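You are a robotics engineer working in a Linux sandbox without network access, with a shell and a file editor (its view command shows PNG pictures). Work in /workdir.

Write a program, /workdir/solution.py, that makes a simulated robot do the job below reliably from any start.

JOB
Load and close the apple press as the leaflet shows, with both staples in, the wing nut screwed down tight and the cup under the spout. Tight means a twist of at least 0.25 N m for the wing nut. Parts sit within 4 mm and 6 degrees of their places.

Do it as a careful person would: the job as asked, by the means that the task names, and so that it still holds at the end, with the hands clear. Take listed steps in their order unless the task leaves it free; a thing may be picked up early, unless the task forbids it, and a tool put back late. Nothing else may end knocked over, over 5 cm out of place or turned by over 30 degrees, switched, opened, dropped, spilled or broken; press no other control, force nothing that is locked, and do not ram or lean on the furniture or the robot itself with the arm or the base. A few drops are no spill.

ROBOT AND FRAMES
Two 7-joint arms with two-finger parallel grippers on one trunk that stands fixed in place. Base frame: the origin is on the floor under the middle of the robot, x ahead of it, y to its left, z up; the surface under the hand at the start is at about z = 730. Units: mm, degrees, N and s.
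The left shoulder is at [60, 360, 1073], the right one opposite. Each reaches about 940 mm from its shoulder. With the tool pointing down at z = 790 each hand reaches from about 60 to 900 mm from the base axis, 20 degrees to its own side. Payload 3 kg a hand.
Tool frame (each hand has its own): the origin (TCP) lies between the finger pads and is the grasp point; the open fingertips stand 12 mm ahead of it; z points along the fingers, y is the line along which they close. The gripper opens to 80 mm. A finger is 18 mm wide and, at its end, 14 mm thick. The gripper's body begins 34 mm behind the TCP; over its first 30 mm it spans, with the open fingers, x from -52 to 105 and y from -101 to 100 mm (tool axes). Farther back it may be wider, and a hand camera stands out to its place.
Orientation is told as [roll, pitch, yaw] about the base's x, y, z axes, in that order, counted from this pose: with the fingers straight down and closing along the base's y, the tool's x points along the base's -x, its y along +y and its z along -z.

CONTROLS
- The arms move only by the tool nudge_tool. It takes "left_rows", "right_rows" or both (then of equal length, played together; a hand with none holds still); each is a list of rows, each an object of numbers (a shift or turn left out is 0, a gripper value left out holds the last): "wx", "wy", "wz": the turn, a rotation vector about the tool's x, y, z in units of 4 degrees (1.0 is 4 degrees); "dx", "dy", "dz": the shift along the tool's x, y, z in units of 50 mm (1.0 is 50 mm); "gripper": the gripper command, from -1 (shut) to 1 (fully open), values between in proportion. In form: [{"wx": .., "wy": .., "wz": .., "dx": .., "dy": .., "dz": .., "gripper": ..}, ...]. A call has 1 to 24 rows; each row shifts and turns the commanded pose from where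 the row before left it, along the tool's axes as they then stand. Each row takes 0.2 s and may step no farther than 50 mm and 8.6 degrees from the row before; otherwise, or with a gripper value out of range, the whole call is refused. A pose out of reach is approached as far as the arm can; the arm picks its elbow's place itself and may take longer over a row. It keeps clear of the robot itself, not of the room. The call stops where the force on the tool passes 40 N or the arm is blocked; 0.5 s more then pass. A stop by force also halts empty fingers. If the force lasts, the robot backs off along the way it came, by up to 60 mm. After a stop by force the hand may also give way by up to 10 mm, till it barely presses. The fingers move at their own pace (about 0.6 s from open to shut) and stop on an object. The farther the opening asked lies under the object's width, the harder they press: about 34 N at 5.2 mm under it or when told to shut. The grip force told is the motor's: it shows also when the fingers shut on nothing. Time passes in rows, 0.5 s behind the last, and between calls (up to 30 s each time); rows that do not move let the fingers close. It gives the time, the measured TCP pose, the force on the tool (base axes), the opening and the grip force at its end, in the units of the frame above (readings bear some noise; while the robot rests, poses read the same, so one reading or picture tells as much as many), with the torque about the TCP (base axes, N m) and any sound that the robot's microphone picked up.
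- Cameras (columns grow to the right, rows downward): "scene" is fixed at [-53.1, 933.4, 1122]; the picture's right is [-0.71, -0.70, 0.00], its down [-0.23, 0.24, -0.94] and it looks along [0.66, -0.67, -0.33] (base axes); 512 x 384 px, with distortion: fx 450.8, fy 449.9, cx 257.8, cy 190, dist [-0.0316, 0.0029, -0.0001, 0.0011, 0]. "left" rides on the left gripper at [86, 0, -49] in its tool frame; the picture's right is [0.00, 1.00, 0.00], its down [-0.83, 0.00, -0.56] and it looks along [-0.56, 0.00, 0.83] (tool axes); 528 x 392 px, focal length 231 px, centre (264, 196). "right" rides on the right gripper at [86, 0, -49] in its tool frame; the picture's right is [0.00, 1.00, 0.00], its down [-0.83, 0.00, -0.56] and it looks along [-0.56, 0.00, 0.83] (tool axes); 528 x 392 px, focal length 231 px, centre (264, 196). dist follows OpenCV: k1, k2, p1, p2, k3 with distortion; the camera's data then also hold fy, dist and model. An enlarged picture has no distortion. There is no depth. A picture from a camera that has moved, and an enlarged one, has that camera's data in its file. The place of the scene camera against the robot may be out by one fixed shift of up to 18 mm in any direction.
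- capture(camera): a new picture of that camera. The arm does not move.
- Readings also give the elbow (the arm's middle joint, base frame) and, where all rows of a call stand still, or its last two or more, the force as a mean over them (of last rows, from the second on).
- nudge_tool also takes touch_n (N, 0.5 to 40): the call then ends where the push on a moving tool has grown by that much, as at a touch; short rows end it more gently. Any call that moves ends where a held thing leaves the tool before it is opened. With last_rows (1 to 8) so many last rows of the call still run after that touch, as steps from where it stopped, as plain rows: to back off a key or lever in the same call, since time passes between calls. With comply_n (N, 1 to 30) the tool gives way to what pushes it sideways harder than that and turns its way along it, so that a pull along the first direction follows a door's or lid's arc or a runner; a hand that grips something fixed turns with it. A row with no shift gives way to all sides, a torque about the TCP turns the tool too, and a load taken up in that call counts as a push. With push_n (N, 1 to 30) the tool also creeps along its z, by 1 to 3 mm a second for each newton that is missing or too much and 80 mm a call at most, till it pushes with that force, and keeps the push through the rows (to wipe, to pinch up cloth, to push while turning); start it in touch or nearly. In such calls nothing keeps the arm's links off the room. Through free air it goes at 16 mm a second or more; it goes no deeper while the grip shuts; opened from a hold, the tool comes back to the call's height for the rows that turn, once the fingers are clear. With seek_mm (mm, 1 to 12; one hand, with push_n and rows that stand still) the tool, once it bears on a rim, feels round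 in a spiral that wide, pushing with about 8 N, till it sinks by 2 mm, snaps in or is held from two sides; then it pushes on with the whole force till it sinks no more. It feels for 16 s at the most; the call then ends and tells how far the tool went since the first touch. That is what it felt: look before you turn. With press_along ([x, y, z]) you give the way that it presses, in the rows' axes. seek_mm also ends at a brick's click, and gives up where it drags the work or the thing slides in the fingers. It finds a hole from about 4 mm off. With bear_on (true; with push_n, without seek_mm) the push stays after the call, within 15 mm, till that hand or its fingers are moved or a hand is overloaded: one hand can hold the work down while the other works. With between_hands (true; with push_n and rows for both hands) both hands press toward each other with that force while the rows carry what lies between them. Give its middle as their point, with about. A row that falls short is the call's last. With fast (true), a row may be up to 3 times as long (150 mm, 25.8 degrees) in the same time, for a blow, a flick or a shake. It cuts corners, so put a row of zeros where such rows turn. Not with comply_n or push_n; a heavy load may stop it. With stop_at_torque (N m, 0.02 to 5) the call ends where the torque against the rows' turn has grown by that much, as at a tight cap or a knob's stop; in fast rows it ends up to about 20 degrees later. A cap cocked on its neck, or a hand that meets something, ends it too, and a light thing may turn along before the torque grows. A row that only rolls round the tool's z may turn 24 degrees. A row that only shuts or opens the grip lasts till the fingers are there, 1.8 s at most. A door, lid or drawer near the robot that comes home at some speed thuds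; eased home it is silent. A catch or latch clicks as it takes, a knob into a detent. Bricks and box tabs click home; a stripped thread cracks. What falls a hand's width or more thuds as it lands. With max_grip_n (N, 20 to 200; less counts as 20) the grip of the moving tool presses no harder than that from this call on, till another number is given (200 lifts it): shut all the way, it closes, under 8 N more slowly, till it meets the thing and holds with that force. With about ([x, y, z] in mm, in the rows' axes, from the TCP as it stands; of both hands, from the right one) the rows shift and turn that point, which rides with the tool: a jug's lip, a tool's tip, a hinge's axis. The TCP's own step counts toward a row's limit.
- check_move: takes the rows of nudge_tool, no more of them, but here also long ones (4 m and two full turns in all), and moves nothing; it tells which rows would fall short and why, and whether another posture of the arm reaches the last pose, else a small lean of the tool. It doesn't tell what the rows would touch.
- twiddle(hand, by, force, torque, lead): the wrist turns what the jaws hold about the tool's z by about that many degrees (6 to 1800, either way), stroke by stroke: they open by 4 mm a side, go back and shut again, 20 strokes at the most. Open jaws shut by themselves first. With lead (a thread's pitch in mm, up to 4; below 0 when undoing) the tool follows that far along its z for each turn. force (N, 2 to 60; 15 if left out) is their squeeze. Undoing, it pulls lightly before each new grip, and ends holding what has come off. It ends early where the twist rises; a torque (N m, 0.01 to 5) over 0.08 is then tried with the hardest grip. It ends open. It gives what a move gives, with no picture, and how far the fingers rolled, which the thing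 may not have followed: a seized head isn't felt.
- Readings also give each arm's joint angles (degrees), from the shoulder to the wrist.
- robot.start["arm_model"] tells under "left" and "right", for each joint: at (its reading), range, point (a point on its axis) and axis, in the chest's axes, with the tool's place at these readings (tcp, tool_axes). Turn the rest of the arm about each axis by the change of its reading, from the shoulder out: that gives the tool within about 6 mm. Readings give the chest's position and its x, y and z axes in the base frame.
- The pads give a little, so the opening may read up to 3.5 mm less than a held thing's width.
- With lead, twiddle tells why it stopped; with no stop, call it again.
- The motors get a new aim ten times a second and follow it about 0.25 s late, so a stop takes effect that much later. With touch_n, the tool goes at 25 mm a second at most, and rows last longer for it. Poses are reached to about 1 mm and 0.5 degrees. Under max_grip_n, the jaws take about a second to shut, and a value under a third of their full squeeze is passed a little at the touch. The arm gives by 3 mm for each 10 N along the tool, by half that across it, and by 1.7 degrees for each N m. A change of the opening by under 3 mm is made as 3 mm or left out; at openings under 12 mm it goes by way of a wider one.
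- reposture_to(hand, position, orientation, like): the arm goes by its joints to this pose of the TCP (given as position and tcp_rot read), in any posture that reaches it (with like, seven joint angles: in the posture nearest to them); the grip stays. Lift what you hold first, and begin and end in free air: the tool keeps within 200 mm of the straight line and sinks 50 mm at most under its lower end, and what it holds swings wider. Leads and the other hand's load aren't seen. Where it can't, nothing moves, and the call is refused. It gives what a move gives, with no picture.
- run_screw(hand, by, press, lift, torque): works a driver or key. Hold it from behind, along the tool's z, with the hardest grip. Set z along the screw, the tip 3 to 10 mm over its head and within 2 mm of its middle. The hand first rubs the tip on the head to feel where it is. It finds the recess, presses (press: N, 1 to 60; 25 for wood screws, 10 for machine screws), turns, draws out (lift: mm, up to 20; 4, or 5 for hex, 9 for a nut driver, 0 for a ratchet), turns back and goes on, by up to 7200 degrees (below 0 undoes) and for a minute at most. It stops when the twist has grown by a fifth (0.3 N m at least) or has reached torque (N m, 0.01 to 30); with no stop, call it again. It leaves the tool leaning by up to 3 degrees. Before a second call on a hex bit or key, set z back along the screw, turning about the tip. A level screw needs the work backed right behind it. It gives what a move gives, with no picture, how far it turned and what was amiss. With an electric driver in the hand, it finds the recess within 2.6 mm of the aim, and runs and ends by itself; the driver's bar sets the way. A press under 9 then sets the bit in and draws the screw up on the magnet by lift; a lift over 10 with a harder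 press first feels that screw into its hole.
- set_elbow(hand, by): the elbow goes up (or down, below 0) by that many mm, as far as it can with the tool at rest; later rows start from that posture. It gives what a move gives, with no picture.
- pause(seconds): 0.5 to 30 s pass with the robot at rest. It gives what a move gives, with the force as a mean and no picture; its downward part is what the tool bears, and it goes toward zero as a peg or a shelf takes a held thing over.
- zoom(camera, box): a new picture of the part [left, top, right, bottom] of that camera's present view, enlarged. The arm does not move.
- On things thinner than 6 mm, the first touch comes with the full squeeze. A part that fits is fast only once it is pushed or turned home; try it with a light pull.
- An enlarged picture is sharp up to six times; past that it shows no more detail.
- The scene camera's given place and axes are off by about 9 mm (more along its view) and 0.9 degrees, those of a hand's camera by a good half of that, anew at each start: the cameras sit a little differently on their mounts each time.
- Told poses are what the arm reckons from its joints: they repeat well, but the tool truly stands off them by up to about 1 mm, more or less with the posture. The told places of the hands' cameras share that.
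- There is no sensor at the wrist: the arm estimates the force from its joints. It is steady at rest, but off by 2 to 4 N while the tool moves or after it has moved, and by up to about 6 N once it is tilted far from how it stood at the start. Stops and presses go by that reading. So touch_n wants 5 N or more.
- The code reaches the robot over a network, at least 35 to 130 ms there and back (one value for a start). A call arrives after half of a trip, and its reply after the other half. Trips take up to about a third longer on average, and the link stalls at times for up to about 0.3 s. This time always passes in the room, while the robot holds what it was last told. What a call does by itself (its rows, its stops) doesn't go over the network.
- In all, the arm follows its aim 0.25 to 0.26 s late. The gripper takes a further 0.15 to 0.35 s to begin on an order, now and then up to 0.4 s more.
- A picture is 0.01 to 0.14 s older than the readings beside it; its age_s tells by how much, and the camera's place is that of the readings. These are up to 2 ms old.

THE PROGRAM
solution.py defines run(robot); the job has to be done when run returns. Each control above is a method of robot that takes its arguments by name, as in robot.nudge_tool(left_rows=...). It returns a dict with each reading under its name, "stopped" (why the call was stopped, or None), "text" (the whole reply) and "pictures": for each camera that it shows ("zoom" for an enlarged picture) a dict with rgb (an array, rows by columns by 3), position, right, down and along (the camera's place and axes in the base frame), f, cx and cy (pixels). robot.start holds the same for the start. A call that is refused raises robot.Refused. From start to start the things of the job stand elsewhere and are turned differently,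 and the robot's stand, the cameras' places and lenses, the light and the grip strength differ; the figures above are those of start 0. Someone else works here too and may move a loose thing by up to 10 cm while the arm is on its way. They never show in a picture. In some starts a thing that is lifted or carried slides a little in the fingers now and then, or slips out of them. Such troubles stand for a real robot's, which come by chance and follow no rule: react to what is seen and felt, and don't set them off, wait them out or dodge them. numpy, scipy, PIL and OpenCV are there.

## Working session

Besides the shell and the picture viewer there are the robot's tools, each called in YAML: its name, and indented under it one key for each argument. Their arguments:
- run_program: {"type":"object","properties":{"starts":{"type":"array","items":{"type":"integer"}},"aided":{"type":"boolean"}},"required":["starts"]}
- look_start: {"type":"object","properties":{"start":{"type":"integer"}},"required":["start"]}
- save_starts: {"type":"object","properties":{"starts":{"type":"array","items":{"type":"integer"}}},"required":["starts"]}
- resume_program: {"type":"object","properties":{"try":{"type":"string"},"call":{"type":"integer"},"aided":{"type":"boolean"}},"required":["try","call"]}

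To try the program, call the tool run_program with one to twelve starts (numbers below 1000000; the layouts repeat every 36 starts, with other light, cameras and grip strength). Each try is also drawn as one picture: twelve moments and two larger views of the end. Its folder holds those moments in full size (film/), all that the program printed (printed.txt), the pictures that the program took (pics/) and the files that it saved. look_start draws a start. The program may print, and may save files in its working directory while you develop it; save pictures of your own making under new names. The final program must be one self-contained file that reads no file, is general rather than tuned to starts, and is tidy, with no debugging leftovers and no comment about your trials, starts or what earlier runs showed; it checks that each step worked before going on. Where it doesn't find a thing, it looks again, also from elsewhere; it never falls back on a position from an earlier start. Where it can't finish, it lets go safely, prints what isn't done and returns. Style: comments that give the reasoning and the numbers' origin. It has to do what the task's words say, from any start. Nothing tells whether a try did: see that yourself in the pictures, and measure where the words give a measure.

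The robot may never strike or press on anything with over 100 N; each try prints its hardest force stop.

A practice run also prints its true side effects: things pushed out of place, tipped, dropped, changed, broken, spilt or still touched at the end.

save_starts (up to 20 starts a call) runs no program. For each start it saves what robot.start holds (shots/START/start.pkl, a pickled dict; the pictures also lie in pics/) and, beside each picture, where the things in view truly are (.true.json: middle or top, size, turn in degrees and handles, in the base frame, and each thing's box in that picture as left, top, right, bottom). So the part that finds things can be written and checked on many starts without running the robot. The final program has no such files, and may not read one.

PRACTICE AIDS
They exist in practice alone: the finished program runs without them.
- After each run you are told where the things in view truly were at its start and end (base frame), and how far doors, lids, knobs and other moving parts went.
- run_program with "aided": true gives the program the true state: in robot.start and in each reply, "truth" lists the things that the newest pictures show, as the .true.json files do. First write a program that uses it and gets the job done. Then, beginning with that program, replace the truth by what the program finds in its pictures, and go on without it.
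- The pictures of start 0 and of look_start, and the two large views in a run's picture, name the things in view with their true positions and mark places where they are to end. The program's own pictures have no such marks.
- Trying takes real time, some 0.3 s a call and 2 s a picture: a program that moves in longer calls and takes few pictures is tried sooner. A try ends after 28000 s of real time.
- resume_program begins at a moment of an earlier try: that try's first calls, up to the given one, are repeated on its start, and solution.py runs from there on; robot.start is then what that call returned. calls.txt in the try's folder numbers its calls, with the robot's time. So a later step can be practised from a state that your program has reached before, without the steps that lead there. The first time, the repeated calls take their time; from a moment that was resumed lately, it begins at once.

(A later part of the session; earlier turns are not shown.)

```bash
cd /workdir; cat dev/src/10_geometry.py dev/src/20_parts.py
```

```text
"""Loads and closes the apple press with two arms, guided by the hand cameras.

The order is the leaflet's: bags, basket halves, staples, boards, two layers of blocks,
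thrust plate, wing nut, cup.

The parts are found in a survey of the table and measured by fitting solid models to
the edges in the pictures. A planner picks hand and grip for each part; the screw
stands high above most places, so the hand mostly has to lean. A part that no grip
takes straight to its place is put down on a free spot first, or drawn to one.

Each part is looked at before the grip, in the hand, and in its place. Whatever does not
agree with the plan raises a Trouble; the hands then let go and look again from several
sides. A part that has tipped over is righted by passing it from hand to hand, and one
that was pushed out of its place is put on anew, after what lies on it has been taken off.

Units: mm, degrees, N. A frame or pose is a 4 x 4 matrix, in the base frame unless told otherwise.
"""
import itertools
from collections import Counter
from contextlib import suppress
from dataclasses import dataclass, replace
from functools import cache, cached_property

import cv2
import numpy as np
from numpy.linalg import inv, norm
from scipy.ndimage import maximum_filter1d
from scipy.spatial import ConvexHull, cKDTree
from scipy.spatial.transform import Rotation

HANDS = ("left", "right")
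TABLE = 730.0  # height of the table, from the task


class Trouble(Exception):
    """A step did not work. The text tells what was seen or felt; thing is what to take another look at."""

    def __init__(self, text, thing=None):
        super().__init__(text)
        self.thing = thing


class Refusal(Trouble):
    """The robot has refused a call, and nothing has moved."""


class Lost(Trouble):
    """A thing has to be looked for anew."""

    def __init__(self, thing, how):
        super().__init__(f"the {thing.kind.name} {how}", thing)


class Unseen(Lost):
    def __init__(self, thing):
        super().__init__(thing, "does not show where it was")


def besides(things, *left_out):
    return [thing for thing in things if thing not in left_out]


# ---------------------------------------------------------------- frames and solids

def rot(vector):
    return Rotation.from_rotvec(vector, degrees=True).as_matrix()


def rotvec(matrix):
    return Rotation.from_matrix(matrix).as_rotvec(degrees=True)


def frame(position=(0, 0, 0), axes=np.eye(3)):
    pose = np.eye(4)
    pose[:3, :3], pose[:3, 3] = axes, position
    return pose


def upright(x, y, z, yaw):
    return frame((x, y, z), rot([0, 0, yaw]))


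def twist(step):
    """The frame for three shifts and three turns."""
    return frame(step[:3], rot(step[3:6]))


def apply(pose, points):
    return np.asarray(points, float) @ pose[:3, :3].T + pose[:3, 3]


def shifted(pose, x=0.0, y=0.0, z=0.0):
    return frame((x, y, z)) @ pose


def at_height(pose, z):
    return shifted(pose, z=z - pose[2, 3])


def yaw_of(pose):
    return np.degrees(np.arctan2(pose[1, 0] - pose[0, 1], pose[0, 0] + pose[1, 1]))


def tilt_of(pose):
    return np.degrees(np.arccos(np.clip(pose[2, 2], -1, 1)))


def facing(tool):
    """The level direction in which a slanting tool points."""
    return tool[:3, 2] * [1, 1, 0] / norm(tool[:2, 2])


def wrap(angle, period=360.0):
    return (angle + period / 2) % period - period / 2


def between(start, end, share):
    turn = rot(share * rotvec(end[:3, :3] @ start[:3, :3].T))
    return frame(start[:3, 3] + share * (end[:3, 3] - start[:3, 3]), turn @ start[:3, :3])


def apart(first, second):
    """Distance and angle between two frames."""
    return norm(first[:3, 3] - second[:3, 3]), norm(rotvec(first[:3, :3].T @ second[:3, :3]))


def box(x0, x1, y0, y1, z0, z1):
    return np.array(list(itertools.product((x0, x1), (y0, y1), (z0, z1))), float)


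def arc(radius, z, first, last, count, x=0.0, y=0.0):
    angle = np.radians(np.linspace(first, last, count))
    return np.c_[x + radius * np.cos(angle), y + radius * np.sin(angle), np.full(count, float(z))]


def circle(radius, z, x=0.0, y=0.0, count=36):
    return arc(radius, z, 0, 360 - 360 / count, count, x, y)


def lathe(profile, x=0.0, y=0.0, count=36):
    """Points of a round body, from pairs of radius and height."""
    return np.vstack([circle(radius, z, x, y, count) for radius, z in profile])


def segment(radius, chord, z, count=19):
    """The outline of the part of a disc that lies beyond y = chord."""
    first = np.degrees(np.arcsin(chord / radius))
    return arc(radius, z, first, 180 - first, count)


class Solid:
    """The convex hull of some points; a plain one hides things but shows no edges."""

    def __init__(self, points, plain=False):
        hull = ConvexHull(points)
        faces = hull.equations
        self.corners = hull.points[hull.vertices]
        self.triangles = hull.points[hull.simplices]
        self.planes = faces[np.unique(np.round(faces, 4), axis=0, return_index=True)[1]]
        self.middle = self.corners.mean(0)
        self.radius = norm(self.corners - self.middle, axis=1).max()
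        edges = [[*hull.points[np.delete(hull.simplices[i], k)], faces[i, :3], faces[j, :3]]
                 for i in range(len(faces)) for k, j in enumerate(hull.neighbors[i])
                 if j > i and faces[i, :3] @ faces[j, :3] < 0.99999 and not plain]
        self.edges = np.array(edges).reshape(-1, 4, 3)  # two ends, two face normals

    def surface(self, gap):
        """Points all over the solid, about gap apart."""
        points = []
        for a, b, c in self.triangles:
            count = int(np.ceil(max(norm(a - b), norm(b - c), norm(c - a)) / gap)) * 2
            i, j = np.tril_indices(count + 1)
            points.append(a + np.outer(i, b - a) / count + np.outer(j, c - b) / count)
        points = np.vstack([self.corners] + points)
        keep = np.unique(np.round(points / gap), axis=0, return_index=True)[1]
        return points[np.union1d(keep, np.arange(len(self.corners)))]


class Shape:
    """Convex solids, and closed lines drawn on their level faces (holes, rims, the cup's ring)."""

    def __init__(self, solids, lines=()):
        self.solids = solids
        self.corners = np.vstack([solid.corners for solid in solids])
        self.middle = (self.corners.min(0) + self.corners.max(0)) / 2
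        self.radius = norm(self.corners - self.middle, axis=1).max()
        drawn = [np.stack([line, np.roll(line, 1, 0), 0 * line + [0, 0, 1], 0 * line], 1) for line in lines]
        self.edges = np.vstack([solid.edges for solid in solids] + drawn)

    def surface(self, gap):
        return np.vstack([solid.surface(gap) for solid in self.solids])

    def reach(self, eye, rays, swell):
        """How far each ray from the eye gets before it meets the shape, grown by swell."""
        reach = np.full(len(rays), np.inf)
        for solid in self.solids:
            middle = solid.middle - eye
            near = np.flatnonzero(middle @ middle - (rays @ middle) ** 2 < (solid.radius + 5) ** 2)
            if len(near):
                slope = rays[near] @ solid.planes[:, :3].T + 1e-12
                cuts = (swell - solid.planes[:, :3] @ eye - solid.planes[:, 3]) / slope
                enters = np.where(slope < 0, cuts, 0).max(1)
                leaves = np.where(slope > 0, cuts, np.inf).min(1)
                reach[near] = np.minimum(reach[near], np.where(enters < leaves, enters, np.inf))
        return reach

    def outline(self, eye, gap):
        """Points on the silhouette and the creases in sight, with their directions.

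        They are gap radians apart as seen from the eye, or more where that gives over 600.
        """
        a, b, first, second = self.edges.transpose(1, 0, 2)
        front, back = ((eye - a) * first).sum(1) > 0, ((eye - a) * second).sum(1) > 0
        shown = (front != back) | (front & ((first * second).sum(1) < 0.5))  # a crease under 60 degrees hardly shows
        a, b = a[shown], b[shown]
        length = norm(np.cross(a - eye, b - eye), axis=1) / (((a + b) / 2 - eye) ** 2).sum(1)
        ends = np.cumsum(length)
        along = np.arange(gap / 2, ends[-1], max(gap, ends[-1] / 600))
        k = np.searchsorted(ends, along)
        points = b[k] - (b - a)[k] * ((ends[k] - along) / length[k])[:, None]
        distance = norm(points - eye, axis=1)
        seen = self.reach(eye, (points - eye) / distance[:, None], -0.15) > distance - 0.4
        return points[seen], ((b - a) / norm(b - a, axis=1)[:, None])[k[seen]]

    def holds(self, points, swell):
        """Which points lie in the shape, grown by swell."""
        return np.any([(points @ solid.planes[:, :3].T + solid.planes[:, 3]).max(-1) < swell
                       for solid in self.solids], 0)

# ---------------------------------------------------------------- the parts
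# Sizes are measured in enlarged pictures of the parts. Each frame lies on the part's
# foot; for half-round parts in the middle of the full circle, the part towards +y.
# The stand's frame lies on the table under the screw, x towards the spout.

BASE_TOP, SPOUT_FOOT, TRAY_FLOOR, DISC_TOP, SCREW_TOP = 18.0, 70.4, 76.0, 80.0, 248.0
BAG_HEIGHT, BASKET_HEIGHT, LUG_TOP = 74.0, 88.0, 74.0
BOARD_THICKNESS, BLOCK_HEIGHT, PLATE_HEIGHT = 12.0, 22.0, 20.0
STAVE_PITCH, HOLE_X, HOLE_Y, RING_X = 16.15, 95.0, 12.0, 146.0
PRONG, HOLDER_TOP, HOLDER_SEAT = 30.0, 34.0, 31.0


def stand_shape(plain=False):
    # Base board, tray, spout and screw; the ring that marks the cup's place, and the tray's inner rim.
    return Shape([Solid(box(-109.2, 189.4, -109.4, 109.4, 0, BASE_TOP - 0.6), plain),
                  Solid(lathe([(103, 72), (103, 89.8)], count=48), plain),
                  Solid(box(102, 129, -12, 12, SPOUT_FOOT, 89.8), plain),
                  Solid(lathe([(7.9, DISC_TOP), (7.9, SCREW_TOP - 2.5), (6, SCREW_TOP - 0.5)], count=20))],
                 [circle(radius, BASE_TOP + 0.4, RING_X) for radius in (28.7, 31.3)] + [circle(98.9, 90, count=48)])


def bag_shape():
    # Radius, flat side and height of its sections; they are 2 % narrower than a circle's segment.
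    profile = [(66.2, 18.2, 0), (71.4, 14.4, 6), (72.1, 14.8, 20), (71.9, 15.1, 66), (70.1, 16.1, 71), (66.1, 18.1, 74),
               (60, 21, BAG_HEIGHT + 0.5)]
    return Shape([Solid(np.vstack([segment(*ring) for ring in profile]) * [0.979, 1, 1])])


def basket_shape():
    # Eleven staves, and at each end a lug with a hole for a staple's prong.
    staves = [Solid(apply(upright(0, 0, 0, 90 + k * STAVE_PITCH), box(75.3, 83, -8.6, 8.6, 0, BASKET_HEIGHT - 0.2)))
              for k in range(-5, 6)]
    lugs = [Solid(box(83, 103.8, 4.1, 19.7, 58, LUG_TOP) * [side, 1, 1]) for side in (1, -1)]
    return Shape(staves + lugs, [circle(3.5, LUG_TOP + 0.2, side * HOLE_X, HOLE_Y, 16) for side in (1, -1)])


def staple_shape():
    # Two pointed prongs, their bridge, and a tab to hold it by.
    prongs = [Solid(lathe([(1.1, 0), (2.4, 5), (2.4, PRONG + 1)], y=side * 11.6, count=12)) for side in (1, -1)]
    return Shape(prongs + [Solid(box(-3.5, 3.5, -15.6, 15.6, PRONG + 0.9, PRONG + 6)),
                           Solid(box(-1.9, 1.9, -10.7, 10.7, PRONG + 6, PRONG + 30))])


def holder_shape():
    return Shape([Solid(box(-18, 18, -55, 55, 0, HOLDER_TOP - 0.5)), Solid(box(-28, 28, -60, 60, 0, 2.5))])


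def board_shape():
    plank = np.vstack([segment(73.8, 2.2, z) for z in (0, BOARD_THICKNESS - 0.4)])
    return Shape([Solid(plank), Solid(box(-19.6, 19.6, 34.4, 48.5, BOARD_THICKNESS - 0.4, 27.2))])


def block_shape():
    return Shape([Solid(box(-11.7, 11.7, -49.5, 49.5, 0, BLOCK_HEIGHT - 0.4))])


def plate_shape():
    return Shape([Solid(lathe([(44.1, 0), (44.1, 5.6)])), Solid(lathe([(17, 5.6), (17, PLATE_HEIGHT)]))],
                 [circle(8.8, PLATE_HEIGHT + 0.2)])


def nut_shape():
    wings = [Solid(lathe([(radius, side * a), (radius, side * b)], count=16)[:, [2, 0, 1]] + [0, 0, 18])
             for side in (1, -1) for radius, a, b in ((5.6, 17, 45), (8.4, 45, 58))]
    return Shape([Solid(lathe([(18, 0), (18, 30)]))] + wings, [circle(8, 30.2)])


def cup_shape():
    return Shape([Solid(lathe([(22.9, 0), (27.1, 44.5)]))], [circle(23.9, 44.7)])


def leaflet_shape():
    # An A3 card that leans back on a prop; x runs along its lower edge, y backwards.
    return Shape([Solid(np.vstack([box(-211, 211, -88, -86, 0, 0), box(-211, 211, 58, 60, 258, 258)])),
                  Solid(np.vstack([box(-200, 200, -80, 88, 0, 0), box(-200, 200, 56, 57, 248, 248)]), plain=True)])


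# ---------------------------------------------------------------- the gripper and its grips

DOWN = np.diag([-1.0, 1.0, -1.0])  # the tool's axes at roll = pitch = yaw = 0
# A hand camera in the tool's frame, from the task.
CAMERA = frame((86, 0, -49), Rotation.from_matrix([[0, -0.827, -0.562], [1, 0, 0], [0, -0.562, 0.827]]).as_matrix())
SIGHT = rot([0, -24, 0])[:, 2]  # the middle of what the camera sees past the fingers
SCOOP = 40.0  # the roll at which the gripper's body is 6 mm above the table when an open finger is on it

# Tool frame; from the task's figures and from pictures taken by the other hand.
# A finger's y counts from its pad.
FINGER = Shape([Solid(box(-8.6, 8.6, 0, 9.5, -6, 9.6)), Solid(box(-8.6, 8.6, 9.6, 14.5, -6, 9.6)),
                Solid(np.vstack([box(-8.6, 8.6, 8.4, 15.9, -6, -6), box(-11, 11, 17.5, 25, -23.4, -23.4)])),
                Solid(box(-11, 11, 12.5, 25, -40, -23.4), plain=True)])
HOUSING = Shape([Solid(np.vstack([box(-19, 19, -102, 101, -35, -35), box(-25, 25, -104, 101, -112, -112)])),
                 Solid(box(-52, -28, -17, 17, -77, -40)),
                 Solid(box(74, 108, -14, 14, -70, -33)),
                 Solid(np.vstack([box(74, 80, -5, 5, -68, -56), box(22, 28, -5, 5, -108, -96)])),
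                 Solid(lathe([(46, -105), (46, -260)], count=12)),
                 Solid(box(-40, 40, -90, -40, -152, -108))])
FINGER_POINTS = np.vstack([FINGER.surface(4), Solid(box(-9, 9, 0, 14, 9, 12)).surface(4)])  # it touches 12 mm ahead
HOUSING_POINTS = HOUSING.surface(9)


def finger_points(opening):
    one = FINGER_POINTS + [0, opening / 2, 0]
    return np.vstack([one, one * [1, -1, 1]])


def in_hand(points, opening, swell):
    """Which points, in the tool's frame, lie in the gripper, grown by swell."""
    folded = np.c_[points[:, 0], np.abs(points[:, 1]) - opening / 2, points[:, 2]]
    return HOUSING.holds(points, swell) | FINGER.holds(folded, swell)


def tool_axes(heading, lean, roll=0.0):
    """The hand leans towards the heading, the camera on its upper side; below 0 away from it."""
    return rot([0, 0, heading]) @ rot([roll, 0, 0]) @ rot([0, lean, 0]) @ DOWN


class Grip:
    """A way to hold a part: the tool's frame in the part's. Low cost means a surer hold.

    A grip that is rolled or skewed against the part's faces, which may themselves slant, gets to more
    places. The part may then turn between the pads, so such a grip is not exact: it only serves to move it aside.
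    width is the part's between the pads, span the room that it takes between them before they shut.
    """

    def __init__(self, x, y, tip, heading, lean, width, cost=0.0, roll=0.0, skew=0.0, exact=True, slant=0.0):
        # tip is the height of the fingers' lowest corner: 12 mm ahead of the TCP, 9 mm aside.
        depth = 12 * np.cos(np.radians(lean)) + 9 * abs(np.sin(np.radians(lean)))
        self.tool = frame((x, y, tip + depth), tool_axes(heading + skew, lean, slant + roll))
        self.width, self.lean, self.roll, self.skew, self.rest = width, lean, roll, skew, None
        self.span = width / np.cos(np.radians(skew)) + 18 * np.tan(np.radians([abs(skew), abs(roll)])).sum()
        self.exact = exact and not roll and not skew
        self.cost = cost + abs(lean) / 60 + abs(roll) / 8 + abs(skew) / 18

    def swung(self, pose):
        """Where a skewed grip may turn the part to while the jaws shut."""
        middle = apply(pose, self.tool[:3, 3])
        return frame(middle, rot([0, 0, self.skew])) @ frame(-middle) @ pose


def bag_grips():
    # Across the bag. At the press the inner finger has to pass the screw, hence off the middle.
    for x, heading, lean in itertools.product((0, 26, -26), (0, 180), (0, 15, -15, 25, -25, 35, 45)):
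        back = np.sqrt(72 ** 2 - max(abs(x) - 9, 0) ** 2)
        yield Grip(x, (15 + back) / 2, 46 + max(lean - 30, 0) / 4, heading, lean, back - 15, abs(x) / 40)
    # At the edge of the reach also nearer to an end, where the two faces are askew anyway.
    for x, heading, lean in itertools.product((0, 26, -26, 44, -44), (0, 180), (0, -30, 30, 45)):
        back, wedge = np.sqrt(72 ** 2 - x ** 2), np.degrees(np.arcsin(x / 72)) / 2
        for roll, skew in itertools.product((0, 12, -12, 22, -22), (0, 15, -15, 30, -30)):
            yield Grip(x, (15 + back) / 2, 54, heading, lean, back - 14, abs(x) / 25, roll, skew - wedge, exact=False)


def basket_grips():
    # On the top of one stave; the middle ones carry the half in balance. At the press
    # only 10 mm of it stand above the bag, so the shallow grip is for taking it from there.
    for k, flip, lean in itertools.product(range(-4, 5), (0, 180), (0, -25, 25, 45, 52)):
        x, y, _ = apply(upright(0, 0, 0, k * STAVE_PITCH), [0, 79.2, 0])
        for depth, cost in ((15, 0), (8.5, 2)):
            yield Grip(x, y, BASKET_HEIGHT - depth, k * STAVE_PITCH + flip, lean, 9, cost + 0.15 * k * k)


def staple_grips():
    # By the tab's narrow sides the gripper's long body passes beside the screw.
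    # The more the hand leans, the less of the prongs its camera sees.
    for (x, tip), heading, lean in itertools.product(((2, 11), (-2, 11), (0, 16)), (0, 180), (0, -15, -30, 20, 40)):
        yield Grip(x, 0, PRONG + tip, heading, lean, 22, max(lean, 0) / 40 + (tip - 11) / 20)
    for heading, lean in itertools.product((90, -90), (0, -25, 25, 45)):
        yield Grip(0, 0, PRONG + 11, heading, lean, 5, 1.0)
    # At the edge of the reach, to lay it down nearer by.
    for heading, lean in itertools.product(range(0, 360, 90), (-42, 58)):
        yield Grip(0, 0, PRONG + 13, heading, lean, 5 if heading % 180 else 22, 1.0, exact=False)


def board_grips():
    # By the handle, lengthwise or across.
    for flip, lean in itertools.product((0, 180), (0, -20, 20, -35, 35, 45)):
        yield Grip(0, 41.4, BOARD_THICKNESS + 2, 90 + flip, lean, 39.5)
        for x in (0, 10, -10):
            yield Grip(x, 41.4, BOARD_THICKNESS + 2, flip, lean, 14.5, 0.2 + abs(x) / 40)


def block_grips():
    # At 23 mm off the middle the inner finger has the most room between the screw and a board's handle.
    for y, heading, lean in itertools.product((0, 14, -14, 23, -23, 29, -29), (90, -90), (0, -24, 24, -35, 35, 45)):
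        yield Grip(0, y, 3, heading, lean, 24, abs(y) / 40)
    # Next to the press or the leaflet, the gripper's long body has to turn or tilt away.
    for y, heading, lean, side in itertools.product((0, 32, -32), (90, -90), (0, -35, 35), (1, -1)):
        for roll, skew in ((0, 30), (0, 45), (15, 0), (15, 30), (-15, 30)):
            yield Grip(0, y, 13 if roll else 3, heading, lean, 24, abs(y) / 40, side * roll, side * skew)


def plate_grips():
    for heading, lean in itertools.product(range(0, 360, 30), (0, -20, 20, 35)):
        yield Grip(0, 0, 7.5, heading, lean, 34)


def plate_scoops():
    # Upside down it shows only its disc, which is wider than the jaws open. So the hand rolls,
    # and its lower finger comes down to the table 8 mm beside the rim, to go under it (see Flip).
    for heading, side in itertools.product(range(0, 360, 30), (1, -1)):
        x, y, _ = rot([0, 0, heading]) @ [0, -29.5 * side, 0]
        yield Grip(x, y, 33, heading, 0, 80, exact=False, slant=SCOOP * side)


def nut_grips():
    # By the hub; the wings pass out between the fingers up to 40 degrees askew.
    for flip, askew, tip in itertools.product((0, 180), (0, 20, -20, 40, -40), (9, 18)):
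        for lean, roll in ((0, 0), (-25, 0), (25, 0), (0, 15), (0, -15)):
            yield Grip(0, 0, tip, flip + askew, lean, 36, abs(askew) / 50 + (tip - 9) / 20, roll, exact=not lean)


def cup_grips():
    # A high grip, a little off the middle, keeps the hand clearer of the spout.
    for heading in range(0, 360, 15):
        for lean in (0, -15, -28, -40, 20, 40, 58):
            yield Grip(0, 0, 19, heading, lean, 52.5)
        for lean in (0, -10, -21):
            yield Grip(*rot([0, 0, heading])[:2, 0] * -5, 33, heading, lean, 53.5, 0.6)


def pinches(spots, tip, heading, width, slant=0.0, cost=0.0):
    """Grips on a part that has tipped over, at spots which leave room for the other hand."""
    return [Grip(x, y, tip, heading + flip, lean, width, cost, roll, skew, slant=slant * np.cos(np.radians(flip)))
            for (x, y), flip, lean in itertools.product(spots, (0, 180), (0, -20, 20, 40))
            for roll, skew in ((0, 0), (0, 25), (0, -25), (0, 45), (0, -45), (18, 0), (-18, 0))]


class Rest:
    """A way for a part to lie on something level; turn takes it there from upright.

    period is the turn about the vertical after which it looks the same, 0 if it is round, and
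    levels are the heights at which its section is telling. The grips are given as it lies.
    """

    def __init__(self, shape, turn, period, levels, grips=()):
        axes = rot(turn)
        self.frame = frame((0, 0, -(shape.corners @ axes[2]).min()), axes)
        self.centred = shifted(self.frame, *-(axes @ shape.middle)[:2])
        self.period, self.yaws, self.levels = period, range(0, period or 10, 10), levels
        self.choices = list(itertools.product(HANDS, grips := list(grips)))
        for grip in grips:
            grip.tool, grip.rest = inv(self.frame) @ grip.tool, self

    def at(self, x, y, z, yaw):
        """The part's frame when it lies like this, its middle over a point."""
        return upright(x, y, z, yaw) @ self.centred

    def tilt(self, pose):
        return tilt_of(pose @ inv(self.frame))


class Kind:
    """A sort of part. tint is its colour against the table's (see View.tints); its first rest is upright."""

    def __init__(self, name, shape, count, tint, upright_rest, *other_rests):
        self.name, self.shape, self.count, self.tint = name, shape, count, tint
        self.upright = Rest(shape, (0, 0, 0), *upright_rest)
        self.rests = [self.upright] + [Rest(shape, *rest) for rest in other_rests]
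        self.points = shape.surface(9)
        self.core = np.vstack([0.6 * solid.surface(9) + 0.4 * solid.middle for solid in shape.solids])


# The rests follow from each shape: the faces, and pairs of edges, on which it can come to lie.
FINGERTIP = Kind("finger", FINGER, 2, None, (360, ()))
GRIPPER = Kind("gripper", HOUSING, 2, None, (360, ()))
STAND = Kind("stand", stand_shape(), 1, (1.1, 0.18), (360, (17, 86)))
RING = Kind("ring", stand_shape(plain=True), 1, None, (360, ()))  # the stand, seen by the mark for the cup
LEAFLET = Kind("leaflet", leaflet_shape(), 1, None, (360, (2,)))
LEAFLET.upright.yaws = range(-120, -55, 5)  # it faces its reader
HOLDER = Kind("staple holder", holder_shape(), 1, (0.23, 0.38), (180, (33,)))
BAG = Kind("bag", bag_shape(), 2, (0.12, 0.26), (360, (25, 62), bag_grips()),
           ((90, 0, 0), 360, (20,), pinches([(30, -37), (-30, -37)], 18, 0, BAG_HEIGHT)),
           ((-90, 0, 0), 360, (54,), pinches([(30, 37), (-30, 37)], 27, 0, BAG_HEIGHT)))
BASKET = Kind("basket half", basket_shape(), 2, (0.25, 0.25), (360, (40, 86), basket_grips()),
              ((-90, 0, 0), 360, (6, 72), pinches([(79, 25)], 64, 90, 10, 9) + pinches([(-79, 25)], 64, 90, 10, -9)),
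              ((90, 0, 0), 360, (10, 74), pinches([(HOLE_X + 1, -66), (-HOLE_X - 1, -66)], 2, 0, 16)),
              ((0, 180, 0), 360, (40, 86),
               [grip for grip in basket_grips() if grip.cost < 1.1 and abs(grip.lean) < 50]))
STAPLE = Kind("staple", staple_shape(), 2, (0.25, 0.6), (180, (PRONG + 3,), staple_grips()),
              ((0, 90, 0), 360, (5,), pinches([(PRONG - 1, 0)], 1, 0, 31) + pinches([(14, 0)], 1, 0, 28, cost=1)
               + pinches([(PRONG + 20, 0)], 1, 0, 22, cost=1)),
              ((101.5, 0, 0), 360, (20, 30), pinches([(0, 1 - PRONG)], 11, 90, 7)
               + pinches([(0, -PRONG - 20)], 6, 90, 5, cost=1)))
BOARD = Kind("board", board_shape(), 2, (0.15, 0.29), (360, (11,), board_grips()),
             ((154, 0, 0), 360, (22,), pinches([(0, -37)], 13, 0, 72, -13)),
             ((90, 0, 0), 360, (12, 44), pinches([(42, -6), (-42, -6)], 40, 0, BOARD_THICKNESS)),
             ((-90, 0, 0), 360, (32, 70), pinches([(45, 6), (-45, 6)], 54, 0, BOARD_THICKNESS)))
BLOCK = Kind("block", block_shape(), 4, (0.25, 0.15), (180, (21,), block_grips()),
             ((0, 90, 0), 180, (23,), pinches([(11, 34), (11, -34)], 4, 90, BLOCK_HEIGHT)))
PLATE = Kind("thrust plate", plate_shape(), 1, (-0.55, 0.13), (0, (5,), plate_grips()),
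             ((180, 0, 0), 0, (19,), plate_scoops()))
NUT = Kind("wing nut", nut_shape(), 1, (0.9, 0.08), (180, (18,), nut_grips()),
           ((90, 0, 0), 360, (18,), pinches([(33, -18), (-33, -18)], 7, 0, 11)
            + pinches([(0, -15)], 7, 0, 30) + pinches([(0, -1)], 7, 90, 36, cost=1)),
           ((180, 0, 0), 180, (12,), pinches([(33, 0), (-33, 0)], 2, 0, 11) + pinches([(0, 0)], 9, 0, 36)))
CUP = Kind("cup", cup_shape(), 1, (-0.02, -0.07), (0, (43,), cup_grips()),
           ((0, 84.6, 0), 360, (25,), pinches([(13, 0)], 14, 0, 49)),
           ((0, 180, 0), 0, (43,), [grip for heading in (0, 60, 120) for grip in pinches([(0, 0)], 27, heading, 48)]))


class Thing:
    """A part and where it is believed to be; place is set once it sits on the press."""

    def __init__(self, kind, pose):
        self.kind, self.pose, self.place, self.detours = kind, pose, None, 0
        self.clearness = 1.0  # how well it shows from near by, against other things

    def middle(self):
        return apply(self.pose, self.kind.shape.middle)

    @property
    def rest(self):
        return min(self.kind.rests, key=lambda rest: rest.tilt(self.pose))

    @property
    def rocks(self):
        """Whether it may have tipped onto a round side, where it can come to rest at any tilt."""
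        return self.kind in (BAG, BASKET, BOARD, NUT) and self.rest is not self.kind.upright

    def keep_above_table(self):
        """A fit that is free to tilt may reach a little into the table, where no plan would find room for it."""
        self.pose = shifted(self.pose, z=max(TABLE - apply(self.pose, self.kind.shape.corners)[:, 2].min(), 0))

    def slack(self, shift):
        """The spread (see Body) if it may be off by about this much. What lies level is kept level."""
        turn, askew = min(shift, 60 * shift / self.kind.shape.radius), self.rest.tilt(self.pose) > 0.01
        return shift, shift, askew, askew, askew, turn if self.rest.period or askew else 0

    def reach(self, eye, rays):
        """How far each ray from the eye gets before it comes within 1 mm of the thing."""
        reach = np.full(len(rays), np.inf)
        near = norm(np.cross(rays, self.middle() - eye), axis=1) < self.kind.shape.radius + 1
        if near.any():
            reach[near] = self.kind.shape.reach(apply(inv(self.pose), eye), rays[near] @ self.pose[:3, :3], 1.0)
        return reach


def fingers_at(tool, opening):
    return [Thing(FINGERTIP, tool @ upright(0, 0, 0, yaw) @ frame((0, opening / 2, 0))) for yaw in (0, 180)]


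class Place:
    """Where a part goes, in the stand's frame.

    It comes in level from the offset entry, at the height rise above the place, and
    then sinks. It may stop short by fall: where the fingers find no room, or the thread begins.
    """

    def __init__(self, kind, pose, entry=(0, 0), rise=20.0, fall=0.0, period=None):
        self.kind, self.pose, self.entry, self.rise, self.fall = kind, pose, entry, rise, fall
        self.period = kind.upright.period if period is None else period

    def poses(self):
        return [self.pose @ upright(0, 0, 0, yaw) for yaw in range(0, 360, self.period or 30)]


def leaflet_steps():
    """The leaflet's steps 2 to 10; x and y are scaled off its view from above."""
    boards = DISC_TOP + BAG_HEIGHT
    lower = boards + BOARD_THICKNESS
    upper = lower + BLOCK_HEIGHT
    plate = upper + BLOCK_HEIGHT
    nut = plate + PLATE_HEIGHT
    sides = (1, -1)
    # The ways in keep each part off the screw and clear of the tray's rim or of the layer below.
    # The bags go a little further out, since the basket can only push them inwards.
    return [[Place(BAG, upright(0, 0.5 * s, DISC_TOP, 90 - 90 * s), (0, 45 * s), 25) for s in sides],
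            [Place(BASKET, upright(0, 0, TRAY_FLOOR, 90 - 90 * s), (0, 60 * s), 30, fall=8) for s in sides],
            [Place(STAPLE, upright(HOLE_X * s, 0, TRAY_FLOOR + LUG_TOP - PRONG, 0), (15 * s, 0), PRONG + 8)
             for s in sides],
            [Place(BOARD, upright(0, 0, boards, 90 - 90 * s), (0, 40 * s), 42) for s in sides],
            [Place(BLOCK, upright(40 * s, 0, lower, 0), (20 * s, 0), 28) for s in sides],
            [Place(BLOCK, upright(0, 30 * s, upper, 90), (0, 25 * s), 15) for s in sides],
            [Place(PLATE, upright(0, 0, plate, 0), rise=SCREW_TOP - plate + 8)],
            [Place(NUT, upright(0, 0, nut, 0), rise=SCREW_TOP - nut + 8, fall=SCREW_TOP - nut - 6, period=0)],
            [Place(CUP, upright(RING_X, 0, BASE_TOP, 0), (16, 0), 4)]]
```

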